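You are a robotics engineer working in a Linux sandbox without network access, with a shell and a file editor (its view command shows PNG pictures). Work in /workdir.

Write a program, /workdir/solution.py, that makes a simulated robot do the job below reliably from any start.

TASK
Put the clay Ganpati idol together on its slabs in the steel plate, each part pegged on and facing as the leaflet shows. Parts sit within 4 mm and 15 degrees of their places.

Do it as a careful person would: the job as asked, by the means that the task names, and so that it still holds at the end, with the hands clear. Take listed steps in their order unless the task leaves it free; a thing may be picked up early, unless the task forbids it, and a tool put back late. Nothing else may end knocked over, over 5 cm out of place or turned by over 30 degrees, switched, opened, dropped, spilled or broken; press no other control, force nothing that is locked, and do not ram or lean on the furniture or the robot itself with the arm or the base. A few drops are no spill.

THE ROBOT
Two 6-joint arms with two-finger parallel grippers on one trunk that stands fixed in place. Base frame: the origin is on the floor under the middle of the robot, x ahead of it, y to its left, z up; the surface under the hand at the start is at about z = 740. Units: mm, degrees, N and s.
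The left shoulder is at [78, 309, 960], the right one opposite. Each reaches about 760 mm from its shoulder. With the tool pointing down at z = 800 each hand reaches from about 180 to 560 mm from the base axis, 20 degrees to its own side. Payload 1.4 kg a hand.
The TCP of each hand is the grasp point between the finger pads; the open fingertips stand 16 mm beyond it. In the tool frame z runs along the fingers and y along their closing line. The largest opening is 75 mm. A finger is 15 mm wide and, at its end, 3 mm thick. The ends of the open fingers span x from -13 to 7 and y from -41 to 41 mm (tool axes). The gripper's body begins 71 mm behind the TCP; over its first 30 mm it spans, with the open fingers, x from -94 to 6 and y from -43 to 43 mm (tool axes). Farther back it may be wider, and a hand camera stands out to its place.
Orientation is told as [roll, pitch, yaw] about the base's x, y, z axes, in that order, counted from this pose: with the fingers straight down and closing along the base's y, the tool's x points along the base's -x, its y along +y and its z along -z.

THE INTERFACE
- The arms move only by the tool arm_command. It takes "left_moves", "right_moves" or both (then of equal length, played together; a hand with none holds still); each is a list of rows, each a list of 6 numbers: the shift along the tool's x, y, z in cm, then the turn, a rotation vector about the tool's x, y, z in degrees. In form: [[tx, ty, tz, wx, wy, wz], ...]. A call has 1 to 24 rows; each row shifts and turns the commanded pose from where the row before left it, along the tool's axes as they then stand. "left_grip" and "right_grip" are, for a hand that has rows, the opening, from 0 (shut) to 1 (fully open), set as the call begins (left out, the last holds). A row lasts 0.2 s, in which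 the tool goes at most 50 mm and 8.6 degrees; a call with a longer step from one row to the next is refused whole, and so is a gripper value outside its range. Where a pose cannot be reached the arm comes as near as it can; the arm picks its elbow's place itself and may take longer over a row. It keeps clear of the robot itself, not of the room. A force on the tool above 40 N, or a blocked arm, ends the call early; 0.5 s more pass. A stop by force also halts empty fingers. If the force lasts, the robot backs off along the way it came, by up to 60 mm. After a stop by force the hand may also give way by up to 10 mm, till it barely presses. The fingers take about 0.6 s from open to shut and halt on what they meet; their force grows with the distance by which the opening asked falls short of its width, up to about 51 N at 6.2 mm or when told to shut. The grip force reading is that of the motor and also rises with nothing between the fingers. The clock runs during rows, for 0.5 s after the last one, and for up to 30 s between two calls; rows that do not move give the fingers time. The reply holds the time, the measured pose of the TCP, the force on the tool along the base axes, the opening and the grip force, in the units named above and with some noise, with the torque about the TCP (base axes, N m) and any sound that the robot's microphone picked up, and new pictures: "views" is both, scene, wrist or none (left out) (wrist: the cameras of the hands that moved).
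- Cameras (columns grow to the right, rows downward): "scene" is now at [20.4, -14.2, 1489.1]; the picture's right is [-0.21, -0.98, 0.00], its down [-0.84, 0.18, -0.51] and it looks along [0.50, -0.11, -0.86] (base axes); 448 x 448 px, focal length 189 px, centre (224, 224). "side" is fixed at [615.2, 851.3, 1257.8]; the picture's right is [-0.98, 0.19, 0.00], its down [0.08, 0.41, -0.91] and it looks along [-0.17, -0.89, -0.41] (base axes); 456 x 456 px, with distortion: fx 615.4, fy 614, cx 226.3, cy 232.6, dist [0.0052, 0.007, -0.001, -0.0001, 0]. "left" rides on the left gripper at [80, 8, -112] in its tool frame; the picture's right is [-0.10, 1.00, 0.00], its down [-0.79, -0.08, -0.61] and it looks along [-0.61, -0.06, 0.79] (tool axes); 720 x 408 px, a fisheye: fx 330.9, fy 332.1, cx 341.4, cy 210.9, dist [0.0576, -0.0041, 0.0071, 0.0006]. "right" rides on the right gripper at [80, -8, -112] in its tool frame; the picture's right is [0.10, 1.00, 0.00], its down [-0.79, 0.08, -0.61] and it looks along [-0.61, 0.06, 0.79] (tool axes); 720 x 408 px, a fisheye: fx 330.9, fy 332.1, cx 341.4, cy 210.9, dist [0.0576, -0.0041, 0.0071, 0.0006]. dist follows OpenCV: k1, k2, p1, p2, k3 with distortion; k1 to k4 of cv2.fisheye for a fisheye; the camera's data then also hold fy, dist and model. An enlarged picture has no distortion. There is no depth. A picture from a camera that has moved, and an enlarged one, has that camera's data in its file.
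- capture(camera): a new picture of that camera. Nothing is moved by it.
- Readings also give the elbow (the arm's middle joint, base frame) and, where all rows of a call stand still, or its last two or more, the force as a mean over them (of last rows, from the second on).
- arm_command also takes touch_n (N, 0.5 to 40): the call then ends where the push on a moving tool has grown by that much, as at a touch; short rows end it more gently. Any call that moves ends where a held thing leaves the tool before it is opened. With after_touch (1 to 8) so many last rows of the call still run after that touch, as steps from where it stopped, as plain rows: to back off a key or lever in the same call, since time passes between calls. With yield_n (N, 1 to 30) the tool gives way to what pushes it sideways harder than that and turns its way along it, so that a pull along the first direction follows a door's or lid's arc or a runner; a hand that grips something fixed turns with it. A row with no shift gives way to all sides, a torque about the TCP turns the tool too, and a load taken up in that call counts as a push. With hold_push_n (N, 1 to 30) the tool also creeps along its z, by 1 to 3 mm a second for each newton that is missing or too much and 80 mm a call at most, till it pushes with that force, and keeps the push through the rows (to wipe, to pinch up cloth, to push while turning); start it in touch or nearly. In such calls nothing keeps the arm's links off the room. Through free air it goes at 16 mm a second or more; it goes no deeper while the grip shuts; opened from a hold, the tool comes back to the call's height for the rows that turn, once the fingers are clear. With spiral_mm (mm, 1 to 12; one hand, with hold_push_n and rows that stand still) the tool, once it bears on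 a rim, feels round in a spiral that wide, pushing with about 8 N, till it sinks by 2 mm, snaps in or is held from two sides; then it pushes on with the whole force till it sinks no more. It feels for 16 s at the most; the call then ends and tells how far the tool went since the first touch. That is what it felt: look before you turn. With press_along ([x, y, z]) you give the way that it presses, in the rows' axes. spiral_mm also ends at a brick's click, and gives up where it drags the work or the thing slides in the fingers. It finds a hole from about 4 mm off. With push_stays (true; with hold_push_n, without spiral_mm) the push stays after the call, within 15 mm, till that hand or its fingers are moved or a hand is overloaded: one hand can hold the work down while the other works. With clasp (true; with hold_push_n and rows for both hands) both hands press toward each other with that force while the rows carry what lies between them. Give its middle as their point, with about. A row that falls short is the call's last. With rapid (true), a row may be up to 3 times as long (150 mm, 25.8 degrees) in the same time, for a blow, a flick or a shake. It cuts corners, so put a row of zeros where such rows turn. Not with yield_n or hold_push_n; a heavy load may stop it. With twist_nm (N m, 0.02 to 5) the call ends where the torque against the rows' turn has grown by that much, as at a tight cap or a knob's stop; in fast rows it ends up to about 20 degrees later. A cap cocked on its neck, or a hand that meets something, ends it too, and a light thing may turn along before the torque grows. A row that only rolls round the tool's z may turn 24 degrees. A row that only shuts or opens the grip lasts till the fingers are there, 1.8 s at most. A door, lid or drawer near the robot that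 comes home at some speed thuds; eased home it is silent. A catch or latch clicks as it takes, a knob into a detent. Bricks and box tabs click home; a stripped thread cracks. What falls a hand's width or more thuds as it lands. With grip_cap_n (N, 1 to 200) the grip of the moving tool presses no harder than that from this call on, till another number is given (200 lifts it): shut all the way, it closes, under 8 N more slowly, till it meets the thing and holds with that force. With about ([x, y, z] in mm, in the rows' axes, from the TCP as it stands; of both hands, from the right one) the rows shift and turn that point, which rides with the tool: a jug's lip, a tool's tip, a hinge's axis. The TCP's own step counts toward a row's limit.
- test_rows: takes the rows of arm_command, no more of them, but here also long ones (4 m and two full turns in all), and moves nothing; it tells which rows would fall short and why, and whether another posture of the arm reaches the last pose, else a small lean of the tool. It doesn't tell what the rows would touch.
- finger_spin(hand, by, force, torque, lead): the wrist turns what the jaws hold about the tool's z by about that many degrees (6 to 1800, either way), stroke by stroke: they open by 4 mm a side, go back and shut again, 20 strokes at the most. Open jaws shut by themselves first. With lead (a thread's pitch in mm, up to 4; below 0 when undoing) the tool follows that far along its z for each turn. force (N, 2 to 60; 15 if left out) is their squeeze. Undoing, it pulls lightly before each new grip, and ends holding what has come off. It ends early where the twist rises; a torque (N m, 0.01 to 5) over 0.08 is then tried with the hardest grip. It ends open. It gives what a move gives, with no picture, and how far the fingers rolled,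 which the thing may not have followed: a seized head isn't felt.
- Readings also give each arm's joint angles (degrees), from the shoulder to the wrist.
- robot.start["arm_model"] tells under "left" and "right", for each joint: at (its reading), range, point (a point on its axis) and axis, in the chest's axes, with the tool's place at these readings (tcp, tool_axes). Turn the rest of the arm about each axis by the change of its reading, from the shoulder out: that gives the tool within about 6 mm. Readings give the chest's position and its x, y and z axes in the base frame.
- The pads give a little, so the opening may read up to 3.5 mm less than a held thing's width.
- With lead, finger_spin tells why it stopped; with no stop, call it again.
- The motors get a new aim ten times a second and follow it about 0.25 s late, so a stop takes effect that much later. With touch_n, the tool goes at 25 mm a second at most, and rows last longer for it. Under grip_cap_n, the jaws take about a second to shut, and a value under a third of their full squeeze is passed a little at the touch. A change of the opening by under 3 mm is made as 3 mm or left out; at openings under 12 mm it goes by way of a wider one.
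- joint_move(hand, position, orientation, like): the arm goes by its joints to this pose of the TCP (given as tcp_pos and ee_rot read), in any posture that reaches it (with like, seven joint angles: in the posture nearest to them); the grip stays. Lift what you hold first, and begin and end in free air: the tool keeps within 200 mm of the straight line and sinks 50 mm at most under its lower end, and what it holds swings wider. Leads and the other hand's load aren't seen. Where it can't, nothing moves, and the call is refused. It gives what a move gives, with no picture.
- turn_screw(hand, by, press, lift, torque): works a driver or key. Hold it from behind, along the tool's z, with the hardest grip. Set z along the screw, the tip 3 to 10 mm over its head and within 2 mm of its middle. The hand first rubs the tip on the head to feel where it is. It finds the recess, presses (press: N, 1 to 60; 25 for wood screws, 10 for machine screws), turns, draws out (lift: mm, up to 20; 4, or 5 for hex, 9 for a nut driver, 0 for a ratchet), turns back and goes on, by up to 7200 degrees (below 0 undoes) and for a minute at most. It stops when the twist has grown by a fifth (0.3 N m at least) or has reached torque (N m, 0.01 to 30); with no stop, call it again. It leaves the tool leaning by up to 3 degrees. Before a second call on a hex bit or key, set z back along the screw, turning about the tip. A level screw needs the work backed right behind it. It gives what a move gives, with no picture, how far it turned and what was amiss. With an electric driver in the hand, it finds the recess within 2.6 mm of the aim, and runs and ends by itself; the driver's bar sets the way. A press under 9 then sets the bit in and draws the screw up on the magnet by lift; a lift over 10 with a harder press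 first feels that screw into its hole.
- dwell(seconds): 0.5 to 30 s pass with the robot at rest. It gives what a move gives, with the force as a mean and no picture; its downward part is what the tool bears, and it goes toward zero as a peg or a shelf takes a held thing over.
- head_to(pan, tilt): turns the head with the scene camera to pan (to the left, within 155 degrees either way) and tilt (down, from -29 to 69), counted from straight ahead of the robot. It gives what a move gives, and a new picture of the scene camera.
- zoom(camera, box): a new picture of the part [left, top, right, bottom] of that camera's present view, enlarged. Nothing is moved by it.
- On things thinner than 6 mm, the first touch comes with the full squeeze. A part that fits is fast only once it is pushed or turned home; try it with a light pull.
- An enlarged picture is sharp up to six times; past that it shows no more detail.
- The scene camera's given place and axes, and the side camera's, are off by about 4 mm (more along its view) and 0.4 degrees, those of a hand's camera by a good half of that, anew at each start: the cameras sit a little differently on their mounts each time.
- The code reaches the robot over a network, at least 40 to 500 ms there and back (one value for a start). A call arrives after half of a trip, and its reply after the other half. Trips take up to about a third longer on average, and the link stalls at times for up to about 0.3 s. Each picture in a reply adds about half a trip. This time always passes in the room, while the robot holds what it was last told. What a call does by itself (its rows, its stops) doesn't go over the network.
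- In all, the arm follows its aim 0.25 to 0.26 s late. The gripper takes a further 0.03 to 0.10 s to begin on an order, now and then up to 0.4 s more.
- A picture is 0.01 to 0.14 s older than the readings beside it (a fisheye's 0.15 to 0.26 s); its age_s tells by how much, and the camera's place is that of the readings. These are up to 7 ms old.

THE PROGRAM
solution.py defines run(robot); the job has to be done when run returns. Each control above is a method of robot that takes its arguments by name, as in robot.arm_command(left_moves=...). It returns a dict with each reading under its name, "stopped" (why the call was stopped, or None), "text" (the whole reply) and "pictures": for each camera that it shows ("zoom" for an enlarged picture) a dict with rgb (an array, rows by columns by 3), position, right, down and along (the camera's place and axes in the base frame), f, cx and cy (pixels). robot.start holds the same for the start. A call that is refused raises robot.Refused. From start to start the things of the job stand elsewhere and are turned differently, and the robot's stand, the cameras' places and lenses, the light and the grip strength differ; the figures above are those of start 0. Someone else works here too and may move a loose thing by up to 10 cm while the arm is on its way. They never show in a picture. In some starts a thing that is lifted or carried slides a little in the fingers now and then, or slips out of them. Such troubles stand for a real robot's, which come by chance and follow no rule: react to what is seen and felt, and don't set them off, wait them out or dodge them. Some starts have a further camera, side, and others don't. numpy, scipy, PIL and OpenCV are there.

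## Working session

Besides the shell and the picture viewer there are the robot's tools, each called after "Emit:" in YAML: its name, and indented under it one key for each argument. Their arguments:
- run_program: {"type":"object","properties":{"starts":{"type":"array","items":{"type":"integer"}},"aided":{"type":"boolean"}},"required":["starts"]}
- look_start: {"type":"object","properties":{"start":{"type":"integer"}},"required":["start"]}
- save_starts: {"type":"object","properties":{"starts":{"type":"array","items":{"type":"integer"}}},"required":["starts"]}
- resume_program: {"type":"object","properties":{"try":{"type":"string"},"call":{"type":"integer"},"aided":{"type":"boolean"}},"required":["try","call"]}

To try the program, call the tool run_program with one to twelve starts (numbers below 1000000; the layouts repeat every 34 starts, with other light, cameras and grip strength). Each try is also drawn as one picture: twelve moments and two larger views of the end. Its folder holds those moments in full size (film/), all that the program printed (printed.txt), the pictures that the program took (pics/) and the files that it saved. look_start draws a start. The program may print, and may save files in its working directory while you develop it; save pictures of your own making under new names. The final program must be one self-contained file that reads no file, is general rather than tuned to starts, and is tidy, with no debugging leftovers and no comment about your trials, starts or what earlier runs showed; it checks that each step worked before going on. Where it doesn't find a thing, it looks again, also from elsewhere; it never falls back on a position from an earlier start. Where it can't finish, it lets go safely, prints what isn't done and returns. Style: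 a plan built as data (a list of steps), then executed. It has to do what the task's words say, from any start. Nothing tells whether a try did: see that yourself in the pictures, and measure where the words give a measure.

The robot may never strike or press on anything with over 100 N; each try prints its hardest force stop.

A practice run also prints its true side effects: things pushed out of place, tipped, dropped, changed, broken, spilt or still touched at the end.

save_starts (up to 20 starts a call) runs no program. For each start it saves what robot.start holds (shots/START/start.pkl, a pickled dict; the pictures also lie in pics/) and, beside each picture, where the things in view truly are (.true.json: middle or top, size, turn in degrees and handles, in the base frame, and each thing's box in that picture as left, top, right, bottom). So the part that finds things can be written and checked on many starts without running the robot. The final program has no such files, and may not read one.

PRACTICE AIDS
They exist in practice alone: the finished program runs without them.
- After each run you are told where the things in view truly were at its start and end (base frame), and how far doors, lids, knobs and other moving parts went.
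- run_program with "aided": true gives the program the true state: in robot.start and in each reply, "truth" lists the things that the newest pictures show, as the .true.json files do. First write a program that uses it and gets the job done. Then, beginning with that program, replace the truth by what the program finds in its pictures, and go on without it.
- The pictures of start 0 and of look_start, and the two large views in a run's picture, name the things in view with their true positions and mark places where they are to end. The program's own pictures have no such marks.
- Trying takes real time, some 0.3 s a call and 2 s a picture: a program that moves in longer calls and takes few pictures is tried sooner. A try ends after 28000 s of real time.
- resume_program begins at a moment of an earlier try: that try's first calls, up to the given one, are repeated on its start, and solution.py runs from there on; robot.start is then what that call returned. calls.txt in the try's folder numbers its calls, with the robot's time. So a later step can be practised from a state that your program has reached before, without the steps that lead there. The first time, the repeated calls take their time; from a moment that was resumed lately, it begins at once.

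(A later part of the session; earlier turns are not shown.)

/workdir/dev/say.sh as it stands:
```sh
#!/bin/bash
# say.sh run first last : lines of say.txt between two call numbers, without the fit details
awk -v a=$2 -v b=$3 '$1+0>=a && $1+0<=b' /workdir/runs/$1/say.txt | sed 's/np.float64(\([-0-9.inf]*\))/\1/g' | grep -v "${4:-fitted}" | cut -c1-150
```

```bash
cd /workdir && bash dev/say.sh 028_start148 2547 2668 "fitted\|arrived\|way \|STATE"; bash dev/say.sh 028_start148 3100 3240 "arrived\|way \|STATE" ; bash dev/say.sh 028_start148 3855 3990 "arrived\|way \|STATE"
```

```text
2547 t3486 seen ear True 0.98 [ 14.1 -22.9 -19. ]
2547 t3486 direct [(13.9, 'left')]
2547 t3486 detours left 28 [(42.9, 'rest'), (27.8, 'rest'), (17.8, 'pass')]
2547 t3486 detours right 3 [(43.4, 'rest'), (28.6, 'rest')]
2547 t3486 PICK ear left 42 0 
2556 t3508 sighted 0.98 [ 0.2 -0.6  0. ] [-0.1 -0.4 -0. ]
2561 t3513 sighted 0.99 [ 0.3  1.4 -0.3] [-0.  -0.2  0.1]
2569 t3527 tips 0.1 7.1 0.6
2571 t3530 gripped 42.0 40.1 18.8 [-2.1 -4.8 -0.8]
2578 t3539 load 1 0.99 [-2.5  0.6  0.1] [ 0.  -0.3 -0. ] 40.0
2578 t3539 onward [(7.7, 'seat')]
2586 t3548 load 1 0.97 [-0.2 -1.4  0.8] [ 0.9  0.1 -0.2] 40.0
2599 t3563 shares 0.87 0.69 [38.5  4.9]
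2609 t3575 shares 0.82 0.79 [14.9  1.7]
2624 t3600 lowered 0.38 []
2627 t3601 shares 0.89 0.66 [-0.4  0.2]
2627 t3601 straighten -4.05 [2.3 0.1 0. ]
2635 t3613 shares 0.89 0.81 [-0.4  0.4]
2644 t3624 shares 0.97 0.76 [1.9 2.3]
2660 t3642 seen crown True 0.9 [ 0.   0.5 -0.2]
2660 t3642 direct []
2660 t3642 detours left 0 []
2660 t3642 detours right 0 []
3108 t4279 seen halo True 0.79 [ 1.4 -0.3 -2.1]
3108 t4279 direct [(8.5, 'left')]
3108 t4279 PICK halo left 10 84 
3115 t4294 sighted 0.75 [-2.2  1.4 -1.1] [0.1 0.  0.2]
3123 t4304 sighted 0.81 [-0.6 -0.2  0.1] [-0.  -0.1  0.5]
3134 t4320 gripped 10.2 8.8 19.4 [ 1.2  1.  -1.4]
3141 t4331 onward [(3.5, 'seat')]
3154 t4344 fitted idol [ 0.2  0.   0.1  0.3  1.2 -1.1] cam [ 1.2  0.9 -0.7] ('load', array([-0.1,  1.3, -0.6, -2.8,  0.2,  1.1]))
3154 t4344 shares 0.78 0.81 [ 52.7 110.1]
3158 t4348 fitted idol [ 0.1 -0.  -0.  -0.1 -0.2 -0.1] cam [ 0.8  0.6 -0.7] ('load', array([ 0. ,  0.1,  0.1, -0.4,  0. ,  0.6]))
3158 t4348 shares 0.74 0.73 [ 52.6 110.1]
3173 t4370 fitted idol [-0.1  0.   0.  -0.5 -1.8  0.1] cam [ 0.5 -1.4 -1.3] ('load', array([-0.2, -0.1,  0.5,  0.8, -0.5,  1.2]))
3173 t4370 shares 0.57 0.84 [32.6  2.4]
3187 t4388 fitted idol [-0.3 -0.   0.1  0.2  0.5  0.7] cam [ 0.7 -0.7 -0.6] ('load', array([-0.2, -0.1,  0.1, -0.8,  0. , -0.4]))
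3187 t4388 shares 0.65 0.88 [9.6 0.5]
3194 t4402 lowered 0.95 []
3197 t4403 fitted idol [ 0.  -0.1 -0.1 -0.5 -0.5 -0.1] cam [ 0.2 -1.1 -0.8] ('load', array([ 0.1, -0. , -0.2,  0.2,  0.2, -1. ]))
3197 t4403 shares 0.68 0.9 [-0.4  1.8]
3208 t4418 fitted idol [-0.2 -0.1  0.1  0.2  0.4 -0.3] cam [ 0.2 -0.7 -1.1] ('halo', array([-0.4, -0.2,  0.1,  0.2, -0. , -0.1]))
3208 t4418 shares 0.68 0.89 [1.  0.8]
3237 t4463 fitted idol [-0.2 -0.1 -0.7 -0.5 -1.1  0. ] cam [ 0.8 -0.3  0.6] [-0.6 -2.3  0.4] [ 0.1 -2.  -0.2] ('halo', array([ 0.5,  0.2,  0.1, -0.4, 
3237 t4463 AUDIT right bolster 0.93 [0.2 2.3]; belly 0.82 [1.1 2. ]; right leg 0.79 [0.9 0.8]; left leg 0.82 [2.2 5.9]; mouse 0.69 [0.6 7.2]; chest 0.
3237 t4463 TROUBLE trunk unseated False
3237 t4463 TROUBLE left ear unseated False
3870 t5227 fitted idol [ 0.3 -0.6  0.7  1.5  2.4  0. ] cam [-0.3  2.1  0.1]
3870 t5227 seen trunk True 0.86 [-0.1 -0.   0.2]
3870 t5227 direct [(10.0, 'left'), (7.9, 'right')]
3870 t5227 PICK trunk right 19 48 IN PLACE
3875 t5245 sighted 0.91 [ 0.8 -1.  -0.5] [-0.  -0.1 -0. ]
3881 t5252 sighted 0.89 [0.1 0.1 0.4] [-0.1  0.   0. ]
3887 t5262 gripped 18.6 18.2 19.7 [ 0.5 -0.1  0.1]
3895 t5270 fitted idol [ 0.   0.5 -0.2  0.7 -2.6  0.6] cam [1.1 1.5 1.2] ('load', array([ 0.2,  0.5,  0. , -1.1, -0.1,  0.3]))
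3895 t5270 shares 0.92 0.81 [-0.7  0.1]
3900 t5276 fitted idol [-0.   0.1 -0.  -0.1  0.6  0. ] cam [1.2 0.8 0.8] ('load', array([ 0.1,  0. , -0. , -0. ,  0. ,  0.2]))
3900 t5276 shares 0.84 0.81 [-0.8  0.2]
3900 t5276 straighten 13.68 [-2.9  6.1  0. ]
3912 t5300 fitted idol [ 0.1 -0.  -0.   0.3 -0.3  0.2] cam [1.1 0.5 0.9] ('load', array([ 0.2, -0.6,  0.2, -0.1,  0.1,  0.1]))
3912 t5300 shares 0.78 0.61 [-0.5  3.9]
3922 t5313 fitted idol [ 0.1  0.2  0.1 -0.3 -0.1 -0.4] cam [0.6 0.3 0.4] ('trunk', array([-0.9, -2.1,  0.9, -0. ,  0.2, -0.3]))
3922 t5313 shares 0.91 0.7 [1.7 2.8]
3934 t5327 seen ear False 0.25 [ 56.4   0.9 -15.7]
3968 t5366 fitted idol [ 0.2 -0.   0.1  0.1  1.  -0.1] cam [-0.8  1.  -0.2]
3968 t5366 seen ear False 0.24 [-33.5  14.9  23.9]
3968 t5366 seen bolster False 0.3 [-2.8  0.6  3.9]
3977 t5381 fitted idol [-0.4  0.1  0.1  0.5 -0.9  0. ] cam [ 0.1 -0.4 -0.1]
3977 t5381 seen ear False 0.07 [ 38.8 -13.    4.4]
3977 t5381 seen bolster False 0.14 [-0.2 -2.5  0.6]
3989 t5401 CAP
3989 t5401 END cpu 568
```

```bash
cd /workdir && cat src/76_job.py src/75_seating.py
```

```text
# ======================================================================== the job

PATIENCE = 8
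TIME_LIMIT = 7500
ALLOWED = 4.0, 15.0


class Job:
    """Works through the plan, and takes up again what has come undone."""

    def __init__(self, robot):
        self.rig = Rig(robot)
        self.scout = Scout(self.rig)
        self.handler = Handler(self.rig, self.scout)
        self.planner, self.upset = None, False
        self.setbacks, self.seatings, self.tried = Counter(), Counter(), {step.name: [] for step in PLAN}

    @property
    def room(self):
        return self.rig.room

    @property
    def holder(self):
        return next((arm for arm in self.rig.arms if arm.load), None)

    def prepare(self):
        """Finds the things and calibrates the arms; tells whether that worked."""
        for _ in range(3):
            with self.caught('getting ready'):
                self.scout.survey()
                self.scout.calibrate()
                return True
        return False

    def next_step(self):
        """The first step still to do whose peg is there, as long as patience and time last."""
        seated, in_time = self.room.seated, max(arm.reply['t'] for arm in self.rig.arms) < TIME_LIMIT
        return next((step for step in PLAN if step.name not in seated and step.on in seated
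                     and self.setbacks[step.name] < PATIENCE and in_time), None)

    def assemble(self):
        """Carries out the steps, and sets down a part that is left in a hand."""
        self.setbacks.clear()
        self.rig.lift_bars()
        while step := self.next_step():
            keep('state', self, step)  # dev
            with self.caught(step.name):
                self.advance(step)
        for _ in range(4):
            with self.caught('putting it back'):
                if self.holder:
                    self.move_on(None)

    @contextlib.contextmanager
    def caught(self, name):
        """Counts a trouble against a step, and brings the arms into a known state."""
        try:
            yield
        except (Trouble, self.rig.robot.Refused) as trouble:
            print(f'{name}: {trouble}')
            log('TROUBLE', name, trouble)  # dev
            self.setbacks[name] += PATIENCE if isinstance(trouble, Lost) else 1
            self.upset |= isinstance(trouble, Upset)
            for arm in self.rig.arms:
                arm.recover_aim()
                arm.wait(1)
                if arm.load and arm.gap < 1.5:
                    self.room.loose.append(Piece(arm.load.kind, set_down(arm.load.kind, arm.held.T, self.room.levels)))
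                    self.upset |= bool(self.room.in_plate(arm.held.centre, 60))
                    arm.load = None

    def advance(self, step):
        """Takes the step's part one stage further on its way to its seat."""
        self.setbacks[step.name] += 0.3
        if self.upset:
            self.upset = False
            self.audit(list(self.room.seated))
        elif self.holder:
            self.move_on(step)
        else:
            self.fetch(step)

    def fetch(self, step):
        """Takes the step's part, or else a part that keeps the hands from it."""
        piece, views = self.scout.find(step.kind, self.room.seat(step)[:3, 3])
        if self.sits(step, piece):
            self.room.loose.remove(piece)
            self.room.seated[step.name] = piece
            return
        planner = Planner(self.rig.arms, self.room, step, piece, self.tried[step.name], self.setbacks[step.name] > 3)
        askew = self.room.on_peg(step, piece) and self.room.astray(step, piece)[1] < 40 and step.kind is not HALO
        choice = askew and planner.first_grasp(direct=True)
        in_place, choice = bool(choice), choice or planner.first_grasp()
        if not choice and (hindrance := planner.hindrance()):
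            piece, views = self.scout.find(hindrance[0].kind, hindrance[0].centre)
            its_step = next(other for other in PLAN if other.kind is piece.kind)
            tried = self.tried[its_step.name]
            planner = Planner(self.rig.arms, self.room, its_step, piece, tried, keep_off=hindrance[1])
            choice = planner.first_grasp()
        if not choice:
            raise Trouble('there is no way to take it')
        arm, grasp, width = choice
        log('PICK', piece.kind.shape.__name__, arm.hand, round(width), round(angle((piece.T @ inv(grasp))[:3, 2], -Z)), 'IN PLACE' * in_place)  # dev
        self.planner = planner
        self.tried[planner.step.name].append(grasp)
        self.handler.take(arm, piece, grasp, width, views)
        if in_place:
            self.seat(step, arm, arm.tool, Seating.set_right)
        else:
            self.handler.lift(arm, piece)

    def move_on(self, step):
        """Seats the held part, passes it to the other hand, or sets it down."""
        arm, planner = self.holder, self.planner
        if planner.step is not step and planner.keep_off is None:
            planner.keep_off = []
        route = planner.onward(arm)
        if route.action == 'rest':
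            self.handler.put_down(arm, route.tool)
        elif route.action == 'pass':
            self.handler.hand_over(arm, route.tool, route.onward, route.width)
        else:
            self.seat(step, arm, route.tool, Seating.put_on)

    def seat(self, step, arm, tool, manner):
        """Seats the part that an arm holds, and looks at it closely if that leaves a doubt."""
        manner(Seating(self.handler, step, arm, tool, self.setbacks[step.name] < 4))
        self.seatings[step.name] += 1
        self.rig.lift_bars()
        piece = self.room.seated[step.name]
        if piece.share < 0.5 or not self.sits(step, piece):
            self.audit([step.name], strict=True)

    def sits(self, step, piece, strict=True):
        """Whether a piece is at the step's place; if strict, well within what is allowed at its first two seatings."""
        bears = any(other.on == step.name for other in PLAN)
        bounds = (2.6 if bears else 3.2, 11) if strict and self.seatings[step.name] < 3 else ALLOWED
        return np.less(self.room.astray(step, piece), bounds).all()

    def audit(self, names, strict=False):
        """Looks at the idol closely; of the named parts, those count as loose again that are gone or sit askew."""
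        seated, shares = self.room.seated, self.scout.review(names)
        log('AUDIT', *(f'{step.name} {shares[step.name][0]:.2f} {np.array(self.room.astray(step, seated[step.name]))};'  # dev
                       for step in PLAN if step.name in names))  # dev
        for step in PLAN:
            if step.name in seated and (step.name in names or step.on not in seated):
                piece, gone = seated[step.name], is_gone(*shares[step.name]) or step.on not in seated
                laden = any(other.on == step.name and other.name in seated for other in PLAN)
                piece.share = shares[step.name][0]
                if gone or not (laden or self.sits(step, piece, strict)):
                    print(f'{step.name}: it does not sit as it should')
                    log('TROUBLE', step.name, 'unseated', gone)  # dev
                    piece.sure = not gone
                    self.room.loose.append(seated.pop(step.name))

    def undone(self):
        seated = self.room.seated
        return [step.name for step in PLAN if step.name not in seated or not self.sits(step, seated[step.name], False)]


def run(robot):
    job = Job(robot)
    if job.prepare():
        for _ in range(3):
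            job.assemble()
            with job.caught('checking the idol'):
                job.audit(list(job.room.seated))
                if len(job.room.seated) > len(PLAN):
                    break
    for arm in job.rig.arms:
        with job.caught('taking the hands away'):
            job.rig.step_aside(arm)
    print('Not done: ' + ', '.join(job.undone()) if job.undone() else 'The idol is put together.')
# ======================================================================== putting a part on its peg

SEARCH = [(0, 0, 0), (0, 0, 0), (1.7, 0, 0), (-1.7, 0, 0), (0, 1.7, 0), (0, -1.7, 0)]
FEEL = 0.85 * np.sqrt(np.arange(8))[:, None] * bearing(137.5 * np.arange(8), 0)


class Seating:
    """Puts the part that an arm holds on the peg of a step, while the other arm's camera watches.

    While it is wary, it stops at pictures that leave a doubt. swing is by how much the part's turn between the
    fingers may be off."""

    def __init__(self, handler, step, arm, tool, wary):
        self.handler, self.rig, self.room, self.step, self.arm = handler, handler.rig, handler.room, step, arm
        seats = seat_choices(step.kind, self.room.seat(step))[0][:, 0]
        self.turn = inv(seats[0]) @ seats[norm(rotvec((inv(seats) @ tool @ arm.load.T)[:, :3, :3])).argmin()]
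        self.wary, self.swing = wary, 4.0

    @property
    def seat(self):
        return self.room.seat(self.step) @ self.turn

    @property
    def foot(self):
        return apply(self.seat, self.step.kind.hole)

    @property
    def hole(self):
        """The part's hole in the tool's axes."""
        return apply(self.arm.load.T, self.step.kind.hole)

    @property
    def out(self):
        return -self.room.seat(self.step)[:3, :3] @ self.step.kind.way_in

    def tool(self, height=0.0):
        """The tool's pose with the part at a height over its seat."""
        return shifted(self.seat @ inv(self.arm.load.T), height * self.out)

    def misfit(self):
        """How far the held part's hole lies over its peg's foot, and beside the peg."""
        off = apply(self.arm.tool, self.hole) - self.foot
        return off @ self.out, norm(np.cross(off, self.out))

    def put_on(self):
        """Brings the part over its peg, slides it on and lets it go."""
        arm, handler, step, clear = self.arm, self.handler, self.step, self.step.length + 25
        if step.kind is HALO:
            self.show()
        self.rig.approach(arm, self.tool(), clear * self.out)
        slid = handler.see_load(arm)
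        if self.wary and (slid > 9 or slid > 3.5 and not self.has_room()):
            raise Trouble('it has slid in the fingers')
        width, heights = (24, (25, 45, 65)) if step.kind is HALO else (7, (5, step.length + 5))
        self.post_watcher(self.tool(), width, heights)
        self.observe(8)
        arm.steer(self.tool(clear))
        try:
            if not any(self.lower(frame(self.out, X) @ offset) for offset in SEARCH):
                raise Upset('it does not go onto its peg')
        except Trouble:
            if arm.gap > 1.5:
                handler.withdraw(arm, self.out, clear - self.misfit()[0])
            raise
        self.straighten()
        self.let_go()

    def set_right(self):
        """Turns a part to its seat that was taken as it hung askew on its peg, without lifting it."""
        arm, hole = self.arm, pose(p=self.step.kind.hole)
        try:
            self.post_watcher(arm.tool, 7, (5, self.step.length + 5))
            self.observe(8)
            start, goal = arm.held.T @ hole, self.seat @ hole
            for share in np.linspace(0, 1, 3 + int(norm(rotvec((inv(start) @ goal)[:3, :3])) / 4))[1:]:
                arm.steer(between(start, goal, share) @ inv(arm.load.T @ hole), 3)
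            self.push_on()
            self.straighten()
        finally:
            self.let_go()

    def let_go(self):
        self.room.seated[self.step.name] = piece = self.handler.release(self.arm)
        self.handler.back_off(self.arm, piece)
        piece.share = self.observe(3)
        self.room.level()

    def has_room(self):
        """Whether the hand can get to the seat with the part as it now lies in the fingers."""
        visit = Visits(self.arm, self.tool()[None, None], self.arm.gap + 1.5, 0, TO_LEAVE,
                       (self.step.length + 25) * self.out, self.room.obstacles(), 1.5)
        return len(cheapest([visit])[0]) > 0

    def show(self):
        """Holds the halo up beside the idol, which hides its foot at the seat, to learn how it hangs in the fingers."""
        arm = self.arm
        shifts = [(ahead, SIDE[arm.hand] * aside, 50) for aside in (115, 90, -115) for ahead in (0, -35, 30)]
        for tool in shifted(self.tool(), np.array(shifts)):
            q, margin = arm.solve(tool[None])
            if (margin[0] > 3 and arm.allowed(q)[0]
                    and arm.leeway(q, OPEN, self.room.obstacles(), True, arm.load)[0] > 6):
                self.rig.approach(arm, tool, 0 * Z)
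                self.post_watcher(tool, 24, (0, 50, 100), 300)
                if self.observe(8) < 0.5 and self.wary and self.handler.see_load(arm, arm.other) > 8:
                    raise Trouble('it has slid in the fingers')
                if self.observe(3) > 0.55:
                    self.swing = 0.25
                return

    def post_watcher(self, tool, width, heights, nearest=190):
        """Brings the other camera to see the part's foot along the fingers' closing line, which their own can't."""
        def dislike(ways, _):
            return 5 * (1 - (ways @ tool[:3, 1]) ** 2) + 2 * (ways @ self.out) ** 2

        arm = self.arm
        ring = width * bearing(np.arange(0, 360, 90), 0) @ frame(self.out, tool[:3, 1]).T
        points = np.concatenate([apply(tool, self.hole) + height * self.out + ring for height in heights])
        holder = [*arm.obstacles(tool)[:4], *arm.obstacles(backed(tool, 1.4 * STAND_OFF))[:4]]
        self.rig.visit(arm.other, self.rig.vantages(arm.other, points, (nearest, 540), (6, 72), dislike,
                                                    keep_off=holder, floor=TABLE + 45))

    def shares(self, reach):
        """Fits the idol and the part to a picture from each hand; gives the shares of the part and of its bearer."""
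        arm, name = self.arm, self.step.name
        arm.settle()
        part = arm.held if arm.load else self.room.seated[name]
        centre = (self.foot + part.centre) / 2
        radius = max(norm(part.centre - centre) + part.radius + 8, 72)
        views = [hand.look(centre, radius, 2.6 if radius < 90 else 2) for hand in (arm, arm.other)]
        shares = self.handler.scout.fit_idol(views, self.foot, reach, [name], arm if arm.load else None, self.swing)
        log('shares', shares['load' if arm.load else name][0], shares[self.step.on][0],  # dev
            np.array(self.misfit() if arm.load else self.room.astray(self.step, self.room.seated[name])))  # dev
        return shares['load' if arm.load else name], shares[self.step.on]

    def observe(self, reach):
        """Gives the part's share, and makes sure that its bearer is there."""
        part, bearer = self.shares(reach)
        if self.arm.load and self.wary and is_gone(*bearer):
            raise Upset(f'the {self.step.on} cannot be made out')
        return part[0]

    def lower(self, offset):
        """One try to slide the part onto its peg; tells whether it is so far on that it may be let go."""
        def tips_bearer(left):
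            """The head and the open hand give way too easily for the arm to feel that; it has to be seen."""
            if self.step.kind in (TRUNK, MODAK) and self.wary and 3.5 < left < length - 3:
                share = self.shares(3)[1][0]
                shift = apply(inv(self.room.base), self.foot) - foot
                pushes.append(share < 0.45 or shift @ self.step.kind.way_in > 2.6)
            return any(pushes)

        arm, length, down = self.arm, self.step.length, -self.out
        above = self.misfit()[0] > length + 7
        way, stride, give = (down, 6, 8) if above else (-down, 3, 9 + 6 * (self.step.kind is HALO))
        arm.creep(self.tool(length + 7), way, stride, 1.5, give=give, point=self.hole)
        if self.observe(3) < 0.35 and self.wary:
            raise Trouble('it does not lie in the fingers as it did')
        if arm.solve(np.array([self.tool(), self.tool(length)]))[1].min() < 1:
            raise OutOfReach('the arm cannot hold it square to its seat')
        foot, pushes = apply(inv(self.room.base), self.foot), []
        arm.creep(shifted(self.tool(-1), offset), down, 2.2, 0.8, length + 2.5, point=self.hole,
                  feel=FEEL @ frame(down, X).T, amiss=tips_bearer)
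        log('lowered', self.misfit()[0], pushes)  # dev
        return not any(pushes) and self.push_on()

    def push_on(self):
        """Pushes a part further that is part of the way on its peg; tells whether it may be let go then."""
        length = self.step.length
        for give in (7, 11, None):
            self.observe(3)
            height, beside = self.misfit()
            if not (give and 2.2 < height < length - 2 and beside < 3.5):
                return height < (3 if self.step.kind in (TRUNK, HALO) else length - 5) and beside < 5
            self.arm.creep(self.tool(-1), -self.out, 2.2, guided=length + 10, give=give, point=self.hole)

    def straighten(self):
        """Leads the part round with the one that bears it, if that has turned on its own peg."""
        if self.step.on not in STEPS:
            return
        arm, bearer = self.arm, self.room.seated[self.step.on]
        yaw = rotvec((bearer.T @ inv(self.room.place(STEPS[self.step.on])))[:3, :3])[2]
        straight = turned(bearer.T, -yaw * Z, apply(bearer.T, bearer.kind.hole))
        goal, middle = self.room.seat(self.step, straight) @ self.turn @ inv(arm.load.T), arm.load.centre
        move = apply(goal, middle) - apply(self.tool(), middle)
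        if norm(move) > 1.3 and arm.solve(goal)[1] > 1:
            log('straighten', yaw, move)  # dev
            arm.creep(goal, unit(move), 1.5, give=5, point=middle)
            self.observe(3)
```

```bash
cd /workdir && grep -n "def seat" -A52 src/52_room.py | cut -d- -f2- | cut -c1-130; python dev/show.py 028_start148 3237 3922 3977
```

```text
174:    def seat(self, step, bearer=None):
        """Where a part belongs: on its peg as that stands, square to the slabs unless its own peg is square."""
        if bearer is None:
            bearer = self.seated[step.on].T if step.on in self.seated else self.seat(STEPS[step.on])
        axes = (bearer if step.kind is TRUNK else self.base)[:3, :3] @ rot(Z, step.yaw)
        return pose(axes, apply(bearer, step.peg) - axes @ step.kind.hole)

    def place(self, step):
        """Where the leaflet has a part, counted from the slabs."""
        return self.seat(step, self.place(STEPS[step.on]) if step.on in STEPS else self.base)

    def astray(self, step, piece):
        """By how many mm a part, or what it is to bear, is off the step's place, and by how many degrees."""
        place = self.place(step)
        turns = alike_poses(step.kind, piece.T, 2)
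        T = turns[norm(rotvec((turns @ inv(place))[:, :3, :3])).argmin()]
        points = np.array([step.kind.solid.centre, *(other.peg + other.kind.solid.centre * (other.kind is TRUNK)
                                                     for other in PLAN if other.on == step.name)])
        turned = angle(T[:3, 2], place[:3, 2]) if step.kind.alike == ROUND else norm(rotvec((T @ inv(place))[:3, :3]))
        return norm(apply(T, points) - apply(place, points)).max(), turned

    def resting(self, piece):
        """A loose part's pose on what it lies on; an arm's reckoning has it a little above or below."""
        T = set_down(piece.kind, piece.T, self.levels)
        return T if norm((T - piece.T)[:3, 3]) < 9 else piece.T

    def on_peg(self, step, piece):
        """Whether a piece is the step's part and has that step's peg in it."""
        hole = step.kind.hole
        return piece.kind is step.kind and norm(apply(piece.T, hole) - apply(self.seat(step), hole)) < step.length - 2

    def on_idol(self, piece):
        return any(self.on_peg(step, piece) for step in PLAN if step.on in STEPS)

    def way_out(self, piece):
        """The way in which to lift a loose part: up, unless it hangs on its peg."""
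        return next((-self.seat(step)[:3, :3] @ step.kind.way_in for step in PLAN if self.on_peg(step, piece)), Z)

    def free_spots(self, piece, keep_off):
        """Level places on the table or a board with room for a part and a hand, well spread."""
        grid = np.stack(np.meshgrid(np.arange(-150, 100, 12) + self.base[0, 3], np.arange(-600, 400, 12), TABLE), -1)
        spots, radius = grid.reshape(-1, 3), min(piece.radius, 45)
        levels = level_at(self.boards, spots[:, None] + (radius + 6) * bearing(np.arange(0, 360, 45), 0))
        spots = np.c_[spots[:, :2], levels[:, 0]][np.ptp(levels, axis=1) == 0]
        spots = spots[~self.in_plate(spots, 10 + max(radius, 30))]
        probes = np.c_[spots + 10 * Z, np.full(len(spots), radius)][:, None]
        gaps = clearance([*self.furniture, *self.pieces(piece), *keep_off], probes, 45) - abs(spots[:, 1] + 50) / 100
        chosen = []
        while len(chosen) < 14 and gaps.max(initial=0) > 12:
            chosen.append(spots[gaps.argmax()])
            gaps[norm(spots - chosen[-1]) < 60] = 0
        return np.reshape(chosen, (-1, 3))
```

View /workdir/tmp/a.png

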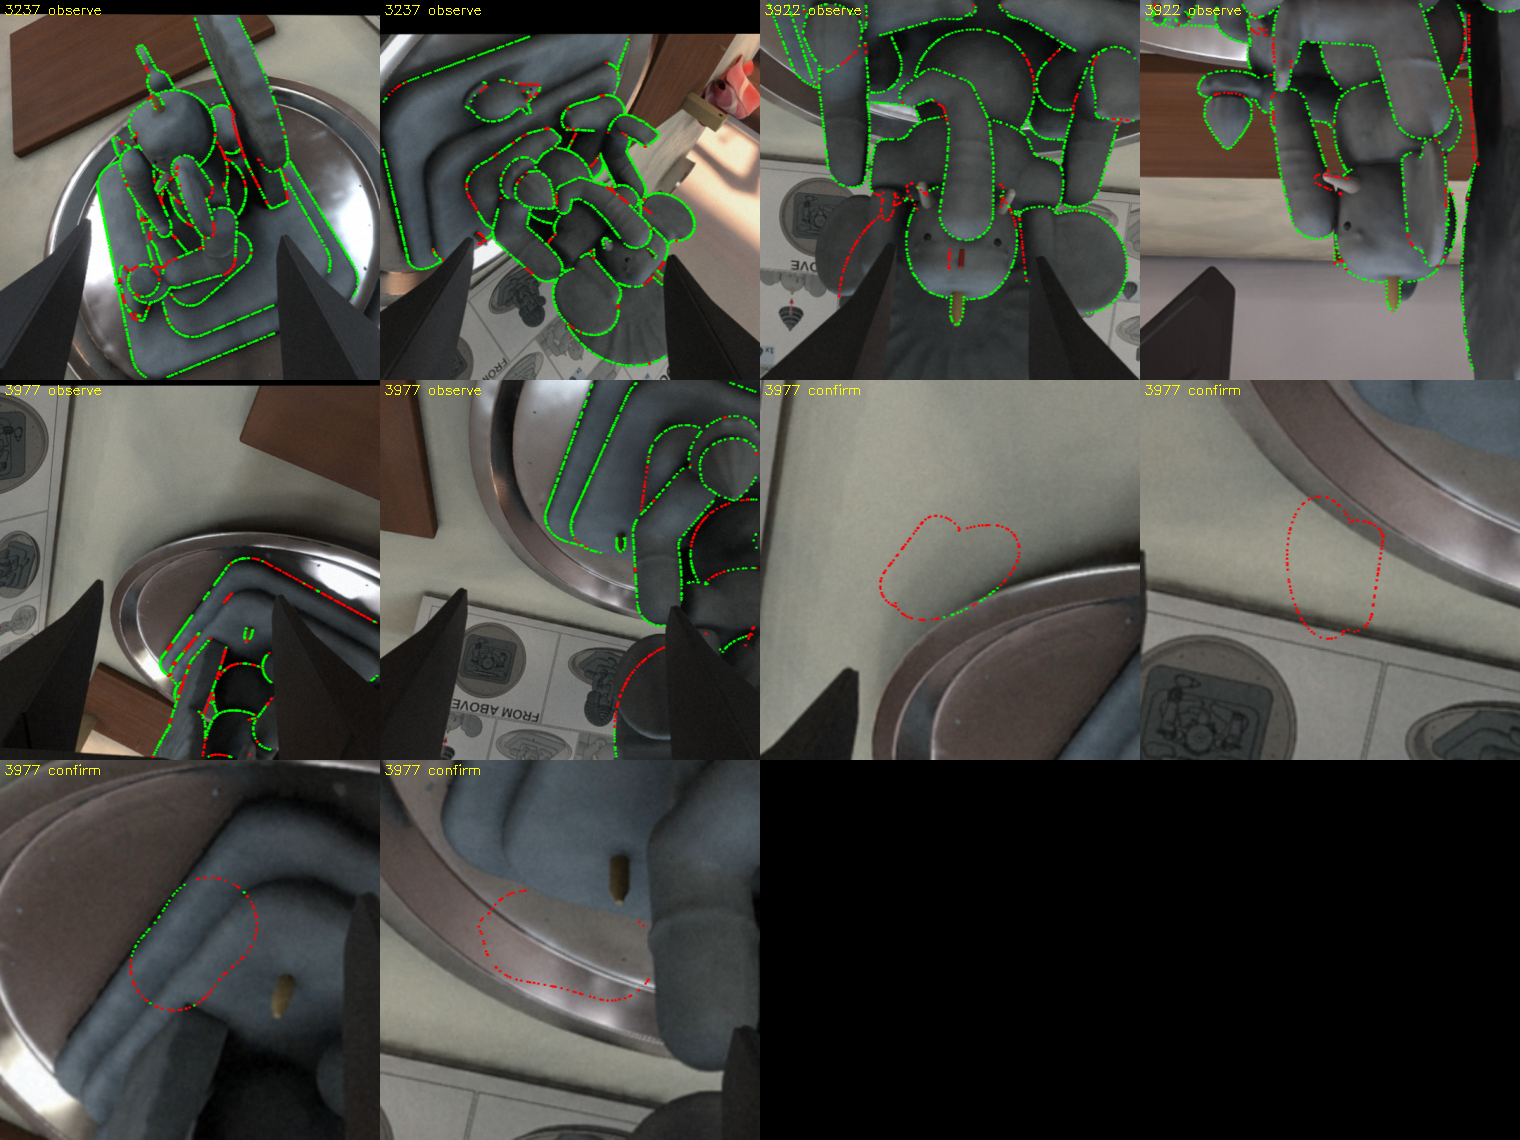

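```bash
cd /workdir && sed -n 1,78p src/72_looking.py; sed -n 108,270p src/72_looking.py; sed -n 72,130p src/49_recognise.py; sed -n 44,70p src/43_parts.py
```

```text
# ======================================================================== finding out where things are

NEIGHBOURHOOD = 95.0


def is_gone(share, length):
    """Whether so little of an outline is borne out that the thing can't be there."""
    return share < 0.3 and length > 40


class Scout:
    """Keeps the room up to date with the cameras."""

    def __init__(self, rig):
        self.rig, self.robot, self.scene_error, self.inspected = rig, rig.robot, np.eye(4), []

    @property
    def room(self):
        return self.rig.room

    def overview(self, pan=-10, tilt=58):
        """The table as the scene camera shows it with the empty arms out of the way."""
        for arm in self.rig.arms:
            self.rig.step_aside(arm)
        whole = View.of(self.robot.head_to(pan=pan, tilt=tilt)['pictures']['scene'])
        uv = whole.project([(x, y, TABLE) for x in range(180, 860, 20) for y in range(-760, 560, 20)])
        tiles, side = [], 75
        for top in np.arange(uv[:, 1].min(), uv[:, 1].max() - 12, 62):
            u = uv[(uv[:, 1] >= top) & (uv[:, 1] < top + side), 0]
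            for left in np.linspace(u.min(), u.max() - side, int(np.ceil((np.ptp(u) - side) / 64)) + 1):
                corner = np.clip([left, top], 0, len(whole.rgb) - side).astype(int)
                reply = self.robot.zoom(camera='scene', box=[*corner.tolist(), *(corner + side).tolist()])
                tiles.append(View.of(reply['pictures']['zoom']))
        plan = mosaic(tiles, whole, (150, -800), (930, 620))
        plan.T = self.scene_error @ plan.T
        return plan

    def locate_slabs(self):
        """An overview that shows the slabs, and their pose."""
        for pan, tilt in ((-10, 58), (-22, 52), (2, 62)):
            plan = self.overview(pan, tilt)
            base = find_base(plan)
            if base is not None:
                error = pose(p=(base[:3, 3] - plan.eye) * (TABLE - base[2, 3]) / (base[2, 3] - plan.eye[2]))
                return plan, base, error
        raise Trouble('the slabs are not to be seen')

    def survey(self):
        """Finds the slabs, the furniture and the parts roughly, from above."""
        plan, base, error = self.locate_slabs()
        self.scene_error, plan.T, base = error @ self.scene_error, error @ plan.T, error @ base
        self.rig.room, self.rig.doubt = Room(base, *find_furniture(plan, base)), 18
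        self.guess(plan, False)

    def guess(self, plan, in_plate):
        """Puts what an overview shows in the place of earlier guesses, as far as it explains the clay there."""
        def shows(piece, known):
            region = silhouette(piece, plan)
            return not region.any() or unexplained(plan, known)[region].mean() > 0.3

        room, earlier = self.room, self.room.loose
        room.loose = [piece for piece in earlier if piece.sure and shows(piece, [])]
        room.loose += recognise(plan, self.missing(), room.pieces(), room.levels,
                                lambda at: room.on_table(at) and (in_plate or not room.in_plate(at)))
        room.loose += [piece for piece in earlier if piece not in room.loose and shows(piece, room.pieces())]
        keep('plan', plan, room)  # dev

    def unseated(self):
        return [step.kind for step in PLAN if step.name not in self.room.seated]

    def missing(self):
        """The kinds of the parts that are neither seated, nor held, nor surely found."""
        kinds = self.unseated()
        held = [arm.load for arm in self.rig.arms if arm.load]
        for piece in held + [piece for piece in self.room.loose if piece.sure]:
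            if piece.kind in kinds:
                kinds.remove(piece.kind)
        return kinds
    def take_vantage(self, arm, centre, pieces, earlier, ranges=(220, 340), elevations=(20, 85)):
        """Brings a camera to see a place or the pieces there from another side than earlier pictures did."""
        def dislike(ways, _):
            return 8 * np.maximum(ways @ sides.T - 0.4, 0).max(1, initial=0) + 3 * (ways[:, 2] - 0.75) ** 2

        sides = np.reshape([unit(view.eye - centre) for view in earlier], (-1, 3))
        points = centre + 15 * np.r_[bearing(np.arange(0, 360, 90), 0), [Z]]
        if norm((arm.other.tool[:3, 3] - centre)[:2]) < 260:
            self.rig.step_aside(arm.other)
        self.rig.visit(arm, self.rig.vantages(arm, points, ranges, elevations, dislike, pieces))

    def inspect(self, centre, pieces=()):
        """Looks at a place closely and brings the loose parts there up to date; gives those, and the pictures."""
        def near(at, radius=0.0):
            return (norm((at - centre)[:2]) < NEIGHBOURHOOD + 0.3 * radius and room.on_table(at)
                    and all(view.shows(view.project(at), 0.5 * radius * view.scale(at)) for view in views))

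        arm = min((arm for arm in self.rig.arms if not arm.load), key=lambda arm: norm(centre - SHOULDER[arm.hand]))
        room, views = self.room, []
        for _ in range(2):
            self.take_vantage(arm, centre, pieces, views)
            views.append(arm.look(centre, 135))
        if room.in_plate(centre):
            self.fit_idol([view.facing(centre, 135, 2) for view in views], centre, 8)
        expected = [piece for piece in room.loose if piece in pieces or near(piece.centre, piece.radius)]
        found = [piece for piece in sorted(expected, key=lambda piece: -piece.share) if self.confirm(piece, views)]
        unseated = self.unseated()
        for view in views:
            for piece in recognise(view.facing(centre, 135, 1.6), unseated, room.pieces(), room.levels, near):
                expected.append(piece)
                room.loose.append(piece)
                if self.confirm(piece, views):
                    found.append(piece)
                    alike = [other for other in room.loose if other.sure and other.kind is piece.kind]
                    for other in alike if len(alike) > unseated.count(piece.kind) else []:
                        other.sure = other in found
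        for piece in expected:
            if piece not in found and not self.is_bare(piece, views):
                room.loose.append(piece)
        for piece, twin in itertools.combinations(sorted(found, key=lambda piece: -piece.share), 2):
            if twin in room.loose and piece.distance(apply(twin.T, thinned(twin.solid.points, 100))).mean() < 4:
                room.loose.remove(twin)
        self.inspected.append(centre)
        return [piece for piece in found if piece in room.loose], views

    def is_bare(self, piece, views):
        """Whether pictures show a piece's place, and no clay there but that of other parts."""
        known, clay = self.room.pieces(), []
        for view in close_ups(piece, views):
            points, normals = piece.rim(view.eye, [*known, *view.hidden_by], 2, view)
            if len(points):
                clay += list(sample(unexplained(view, known), view.project(points - 3 * normals)[None])[0])
        under_others = any(other.distance(piece.centre[None])[0] < 5 for other in known)
        return np.mean(clay) < 0.2 if len(clay) > piece.radius else under_others

    def confirm(self, piece, views):
        """Makes sure of a loose piece from close pictures, or strikes it off."""
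        known = self.room.hiding(piece)
        seen = tested([piece], close_ups(piece, views), known)[0] if piece.sure else piece
        if not piece.sure or seen.share < piece.share - 0.12:
            seen = identify(piece, views, known, self.room.levels, self.unseated())
        log('seen', piece.kind.shape.__name__, piece.sure, round(seen.share, 2), seen.centre - piece.centre)  # dev
        keep('confirm', seen, views, known)  # dev
        piece.sure = seen.share > 0.62
        if piece.sure:
            piece.kind, piece.solid = seen.kind, seen.solid
            piece.T, piece.share = rolled_right(seen, views).T, seen.share
        else:
            self.room.loose.remove(piece)
        return piece.sure

    def find(self, kind, seat):
        """The loose part of a kind that lies nearest to a seat, as close pictures have just shown it, and those."""
        looked = []
        for search in (list, self.look_over, lambda: self.unseen_places(looked[:1])):
            places, before = search(), len(looked)
            while True:
                likely = sorted((piece for piece in self.room.loose if piece.kind is kind
                                 and sum(norm(piece.centre - at) < 25 for at in looked[before:]) <= 2 * piece.sure),
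                                key=lambda piece: norm(piece.centre - seat) - 300 * piece.sure)[:1]
                if not likely and not places:
                    break
                centre = likely[0].centre if likely else places.pop(0)
                looked += [centre] * len(likely)
                with contextlib.suppress(OutOfReach):
                    found, views = self.inspect(centre, likely)
                    for piece in found:
                        if piece.kind is kind and (piece in likely or norm(piece.centre - centre) < 25):
                            return piece, views
        raise Lost('it is nowhere to be seen')

    def look_over(self):
        """Renews the guesses from a new overview; gives their places."""
        self.guess(self.overview(), True)
        return [piece.centre for piece in sorted(self.room.loose, key=lambda piece: piece.share) if not piece.sure]

    def unseen_places(self, last_seen):
        """Places all over the table: first those round where a part was last seen, or else on the boards."""
        room = self.room
        places = np.array([(room.base[0, 3] + ahead, y, BOARD)
                           for ahead in range(-190, 280, 115) for y in range(-690, 500, 115)])
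        places = places[room.on_table(places)]
        if last_seen:
            return list(places[np.argsort(norm(places - last_seen[0]))])
        ranks = np.min([np.maximum(board.distance(places), 0) for board in room.levels], 0)
        ranks += 300 * room.in_plate(places) + 300 * (cdist(places, [*self.inspected, Z]).min(1) < 50)
        return list(places[np.argsort(ranks)])

    def fit_idol(self, views, pivot, reach, doubted=(), holder=None, swing=4.0):
        """Fits the seated parts and a holder's load to pictures, in the first one's reckoning; gives their shares."""
        room, idol = self.room, loosely(np.eye(4), pivot, (0.4, 0.4, 0.7), reach / 3)
        things = {}
        for name, piece in room.seated.items():
            play = (0, 0) if name == 'slabs' else ((2, 2, 6), 1.2) if name in doubted else ((0.8, 0.8, 2), 0.4)
            things[name] = piece.solid, (*idol, *loosely(piece.T, apply(piece.T, piece.kind.hole), *play))
        if holder:
            things['load'] = holder.load.solid, (holder.tool, *loosely(holder.load.T, PINCH, (2, swing, 2), (2, 1, 2)))
        shots = [Shot(view, () if view is views[0] else loosely(view.T, pivot, 0.4, reach / 2), things, room.loose)
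                 for view in views]
        for shot in shots if reach > 4 else []:
            slide([shot], shot.camera[1] if shot is not shots[0] else idol[1], reach)
        fit(shots, (3, 2.5, 2, 1.3, 0.9, 0.9))
        log('fitted', 'idol', idol[1].x, 'cam', *(shot.camera[1].x[3:] for shot in shots[1:]),  # dev
            *((name, things[name][1][-2].x) for name in (['load'] if holder else [*doubted][-1:])))  # dev
        keep('observe', shots)  # dev
        for name, piece in room.seated.items():
            piece.T = end_of(things[name][1])
        if holder:
            holder.load.T = inv(holder.tool) @ end_of(things['load'][1])
        return {name: agreement(shots, name) for name in things}

    def review(self, doubted, may_have_moved=True):
        """Looks at the idol from several sides; gives the shares of its parts."""
        room = self.room
        centre, views = apply(room.base, (0, 0, 60)), []
        for arm in self.rig.arms:
            for _ in range(0 if arm.load else 3 if arm.other.load else 2):
                self.take_vantage(arm, centre, list(room.seated.values()), views, (260, 380), (12, 60))
                views.append(arm.look(centre, 135, 2))
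        shares = self.fit_idol(views, centre, 8, doubted)
        if may_have_moved and shares['slabs'][0] < 0.35:
            _, base, error = self.locate_slabs()
            room.move_idol(error @ base)
            return self.review(doubted, False)
        for name in doubted:
            if shares[name][0] < 0.5 and room.seated[name].kind not in (SLABS, TRUNK):
                shares[name] = max(shares[name][0], self.seek_turned(room.seated[name], views)), shares[name][1]
        room.level()
        return shares

    def seek_turned(self, piece, views):
        """Gives the share of a seated part that has turned on its peg, and its pose then; or else 0."""
        foot, yaws = apply(piece.T, piece.kind.hole), np.arange(0, 360 / piece.kind.alike, 24)
        best = tested([Piece(piece.kind, turned(piece.T, yaw * Z, foot)) for yaw in yaws], close_ups(piece, views),
                      self.room.pieces(piece))[0]
        log('turned', round(best.share, 2), rotvec((best.T @ inv(piece.T))[:3, :3]))  # dev
        if best.share < 0.65:
            return 0.0
        piece.T = best.T
        return best.share
                result.worth += norm(shot.view.edges[outline]).sum() / scale / 2
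        result.worth -= len(views) * (piece.kind is not TRUNK) * min(angle(result.T[:3, 2], Z) / 3, 14)
        results.append(result)
    return sorted(results, key=lambda piece: -piece.worth)


def recognise(view, wanted, known, boards, possible):
    """Finds loose parts of the wanted kinds in a picture, apart from known bodies, where possible(piece) holds."""
    wanted, known, found = list(wanted), list(known), []
    for whole, least in ((True, 0.72), (False, 0.6), (False, 0.45)):
        options = []
        for blob in blobs(grown(grown(unexplained(view, known) > 0.5, -2), 2), 60) if wanted else ():
            uv = pixels_of(blob)
            centre = view.on_level((uv.min(0) + uv.max(0)) / 2, BOARD + 10)
            size = norm(uv.max(0) - uv.min(0)) / 2 / view.scale(centre)
            if 7 < size < 240 and possible(centre):
                close = view.facing(centre, size + 25, 1.6)
                region = close.repaint(view, np.uint8(blob)) > 0
                likely = tested(suggestions(close, region, dict.fromkeys(wanted), boards, whole), [close], known)
                options.append([piece for piece in likely if piece.worth > 0.75 * likely[0].worth or not whole])
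        while options := [rest for option in options if (rest := [piece for piece in option if piece.kind in wanted])]:
            best = options.pop(int(np.argmax([option[0].share for option in options])))[0]
            if best.share > least and best.worth > 0:
                wanted.remove(best.kind)
                known.append(front_kept(best, X - Z / 4))
                found.append(best)
    return found


def close_ups(piece, views):
    return [view.facing(piece.centre, 1.15 * piece.radius + 22, np.clip(90 / piece.radius, 1.4, 2.6)) for view in views]


def identify(piece, views, known, boards, wanted):
    """The piece as close pictures from several sides show it, whichever way it was thought to lie.

    A leg looks much like the other one turned over, so it may turn out to be that."""
    centre, views, pieces = piece.centre, close_ups(piece, views), [piece]
    kinds = [kind for kind in (piece.kind, TWINS.get(piece.kind)) if kind in (piece.kind, *wanted)]
    for view in views:
        near = np.zeros(view.clay.shape, np.uint8)
        cv2.circle(near, np.int32(view.c), int((piece.radius + 10) * view.scale(centre)), 1, -1)
        region = (unexplained(view, known) > 0.5) & (near > 0)
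        if region.sum() > 100:
            pieces += suggestions(view, region, kinds, boards, False)
    best = tested(pieces, views, known)[0]
    count = 1 if piece.kind.alike > 1 else 2 if best.share > 0.87 else 10
    axes = [R @ rot(Z, 360 * k / count) for R in (best.T[:3, :3], frame(Z, best.T[:3, 0])) for k in range(count)]
    choices = [(best.kind, R) for R in axes]
    choices += [(kind, axes[0] @ rot(Y, 180)) for kind in kinds if kind is not best.kind]
    pieces = [Piece(kind, pose(R, best.centre - R @ kind.solid.centre)) for kind, R in choices]
    return front_kept(tested(pieces, views, known)[0], piece.T[:3, 1])


def rolled_right(piece, views):
    """A bolster's outline doesn't tell its roll: its hole is where the pictures show a dark spot, or else below."""
    if piece.kind is BOLSTER:
        rolls = piece.T @ turned(np.eye(4), np.outer(np.arange(0, 360, 6), X), -Z)
        spots = apply(rolls, BOLSTER.hole + 5.5 * np.array([0 * X, X, -X, Y, -Y]))
    kind: Kind
    on: str
    peg: tuple
    length: float
    yaw: float = 0.0


PLAN = [
    Step('right bolster', BOLSTER, 'slabs', (-56.4, 43.7, 27.0), 11.0),
    Step('left bolster', BOLSTER, 'slabs', (56.4, 43.7, 27.0), 11.0),
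    Step('belly', BELLY, 'slabs', (0, 10.4, 27.0), 11.4),
    Step('right leg', RIGHT_LEG, 'slabs', (-52.4, -25.9, 27.0), 11.6),
    Step('left leg', LEFT_LEG, 'slabs', (52.4, -25.9, 27.0), 11.6),
    Step('mouse', MOUSE, 'slabs', (40.4, -72.3, 14.8), 8.6),
    Step('chest', CHEST, 'belly', (0, 0, 15.0), 12.5),
    Step('blessing arm', BLESSING_ARM, 'right leg', (-14.2, -0.1, 7.1), 10.0),
    Step('open-handed arm', OPEN_ARM, 'left leg', (14.2, -0.1, 7.1), 10.0),
    Step('head', HEAD, 'chest', (0, -0.5, 8.9), 12.4),
    Step('trunk', TRUNK, 'head', (0, -19.4, -10.9), 15.5),
    Step('right ear', EAR, 'chest', (-32.2, 1.5, 8.9), 12.4, 180),
    Step('left ear', EAR, 'chest', (32.2, 1.5, 8.9), 12.4),
    Step('crown', CROWN, 'head', (0, 2.1, 15.0), 11.0),
    Step('modak', MODAK, 'open-handed arm', (1.5, -30.7, -15.2), 10.0),
    Step('halo', HALO, 'slabs', (0, 53.7, 27.0), 11.3),
]
STEPS = {step.name: step for step in PLAN}
```

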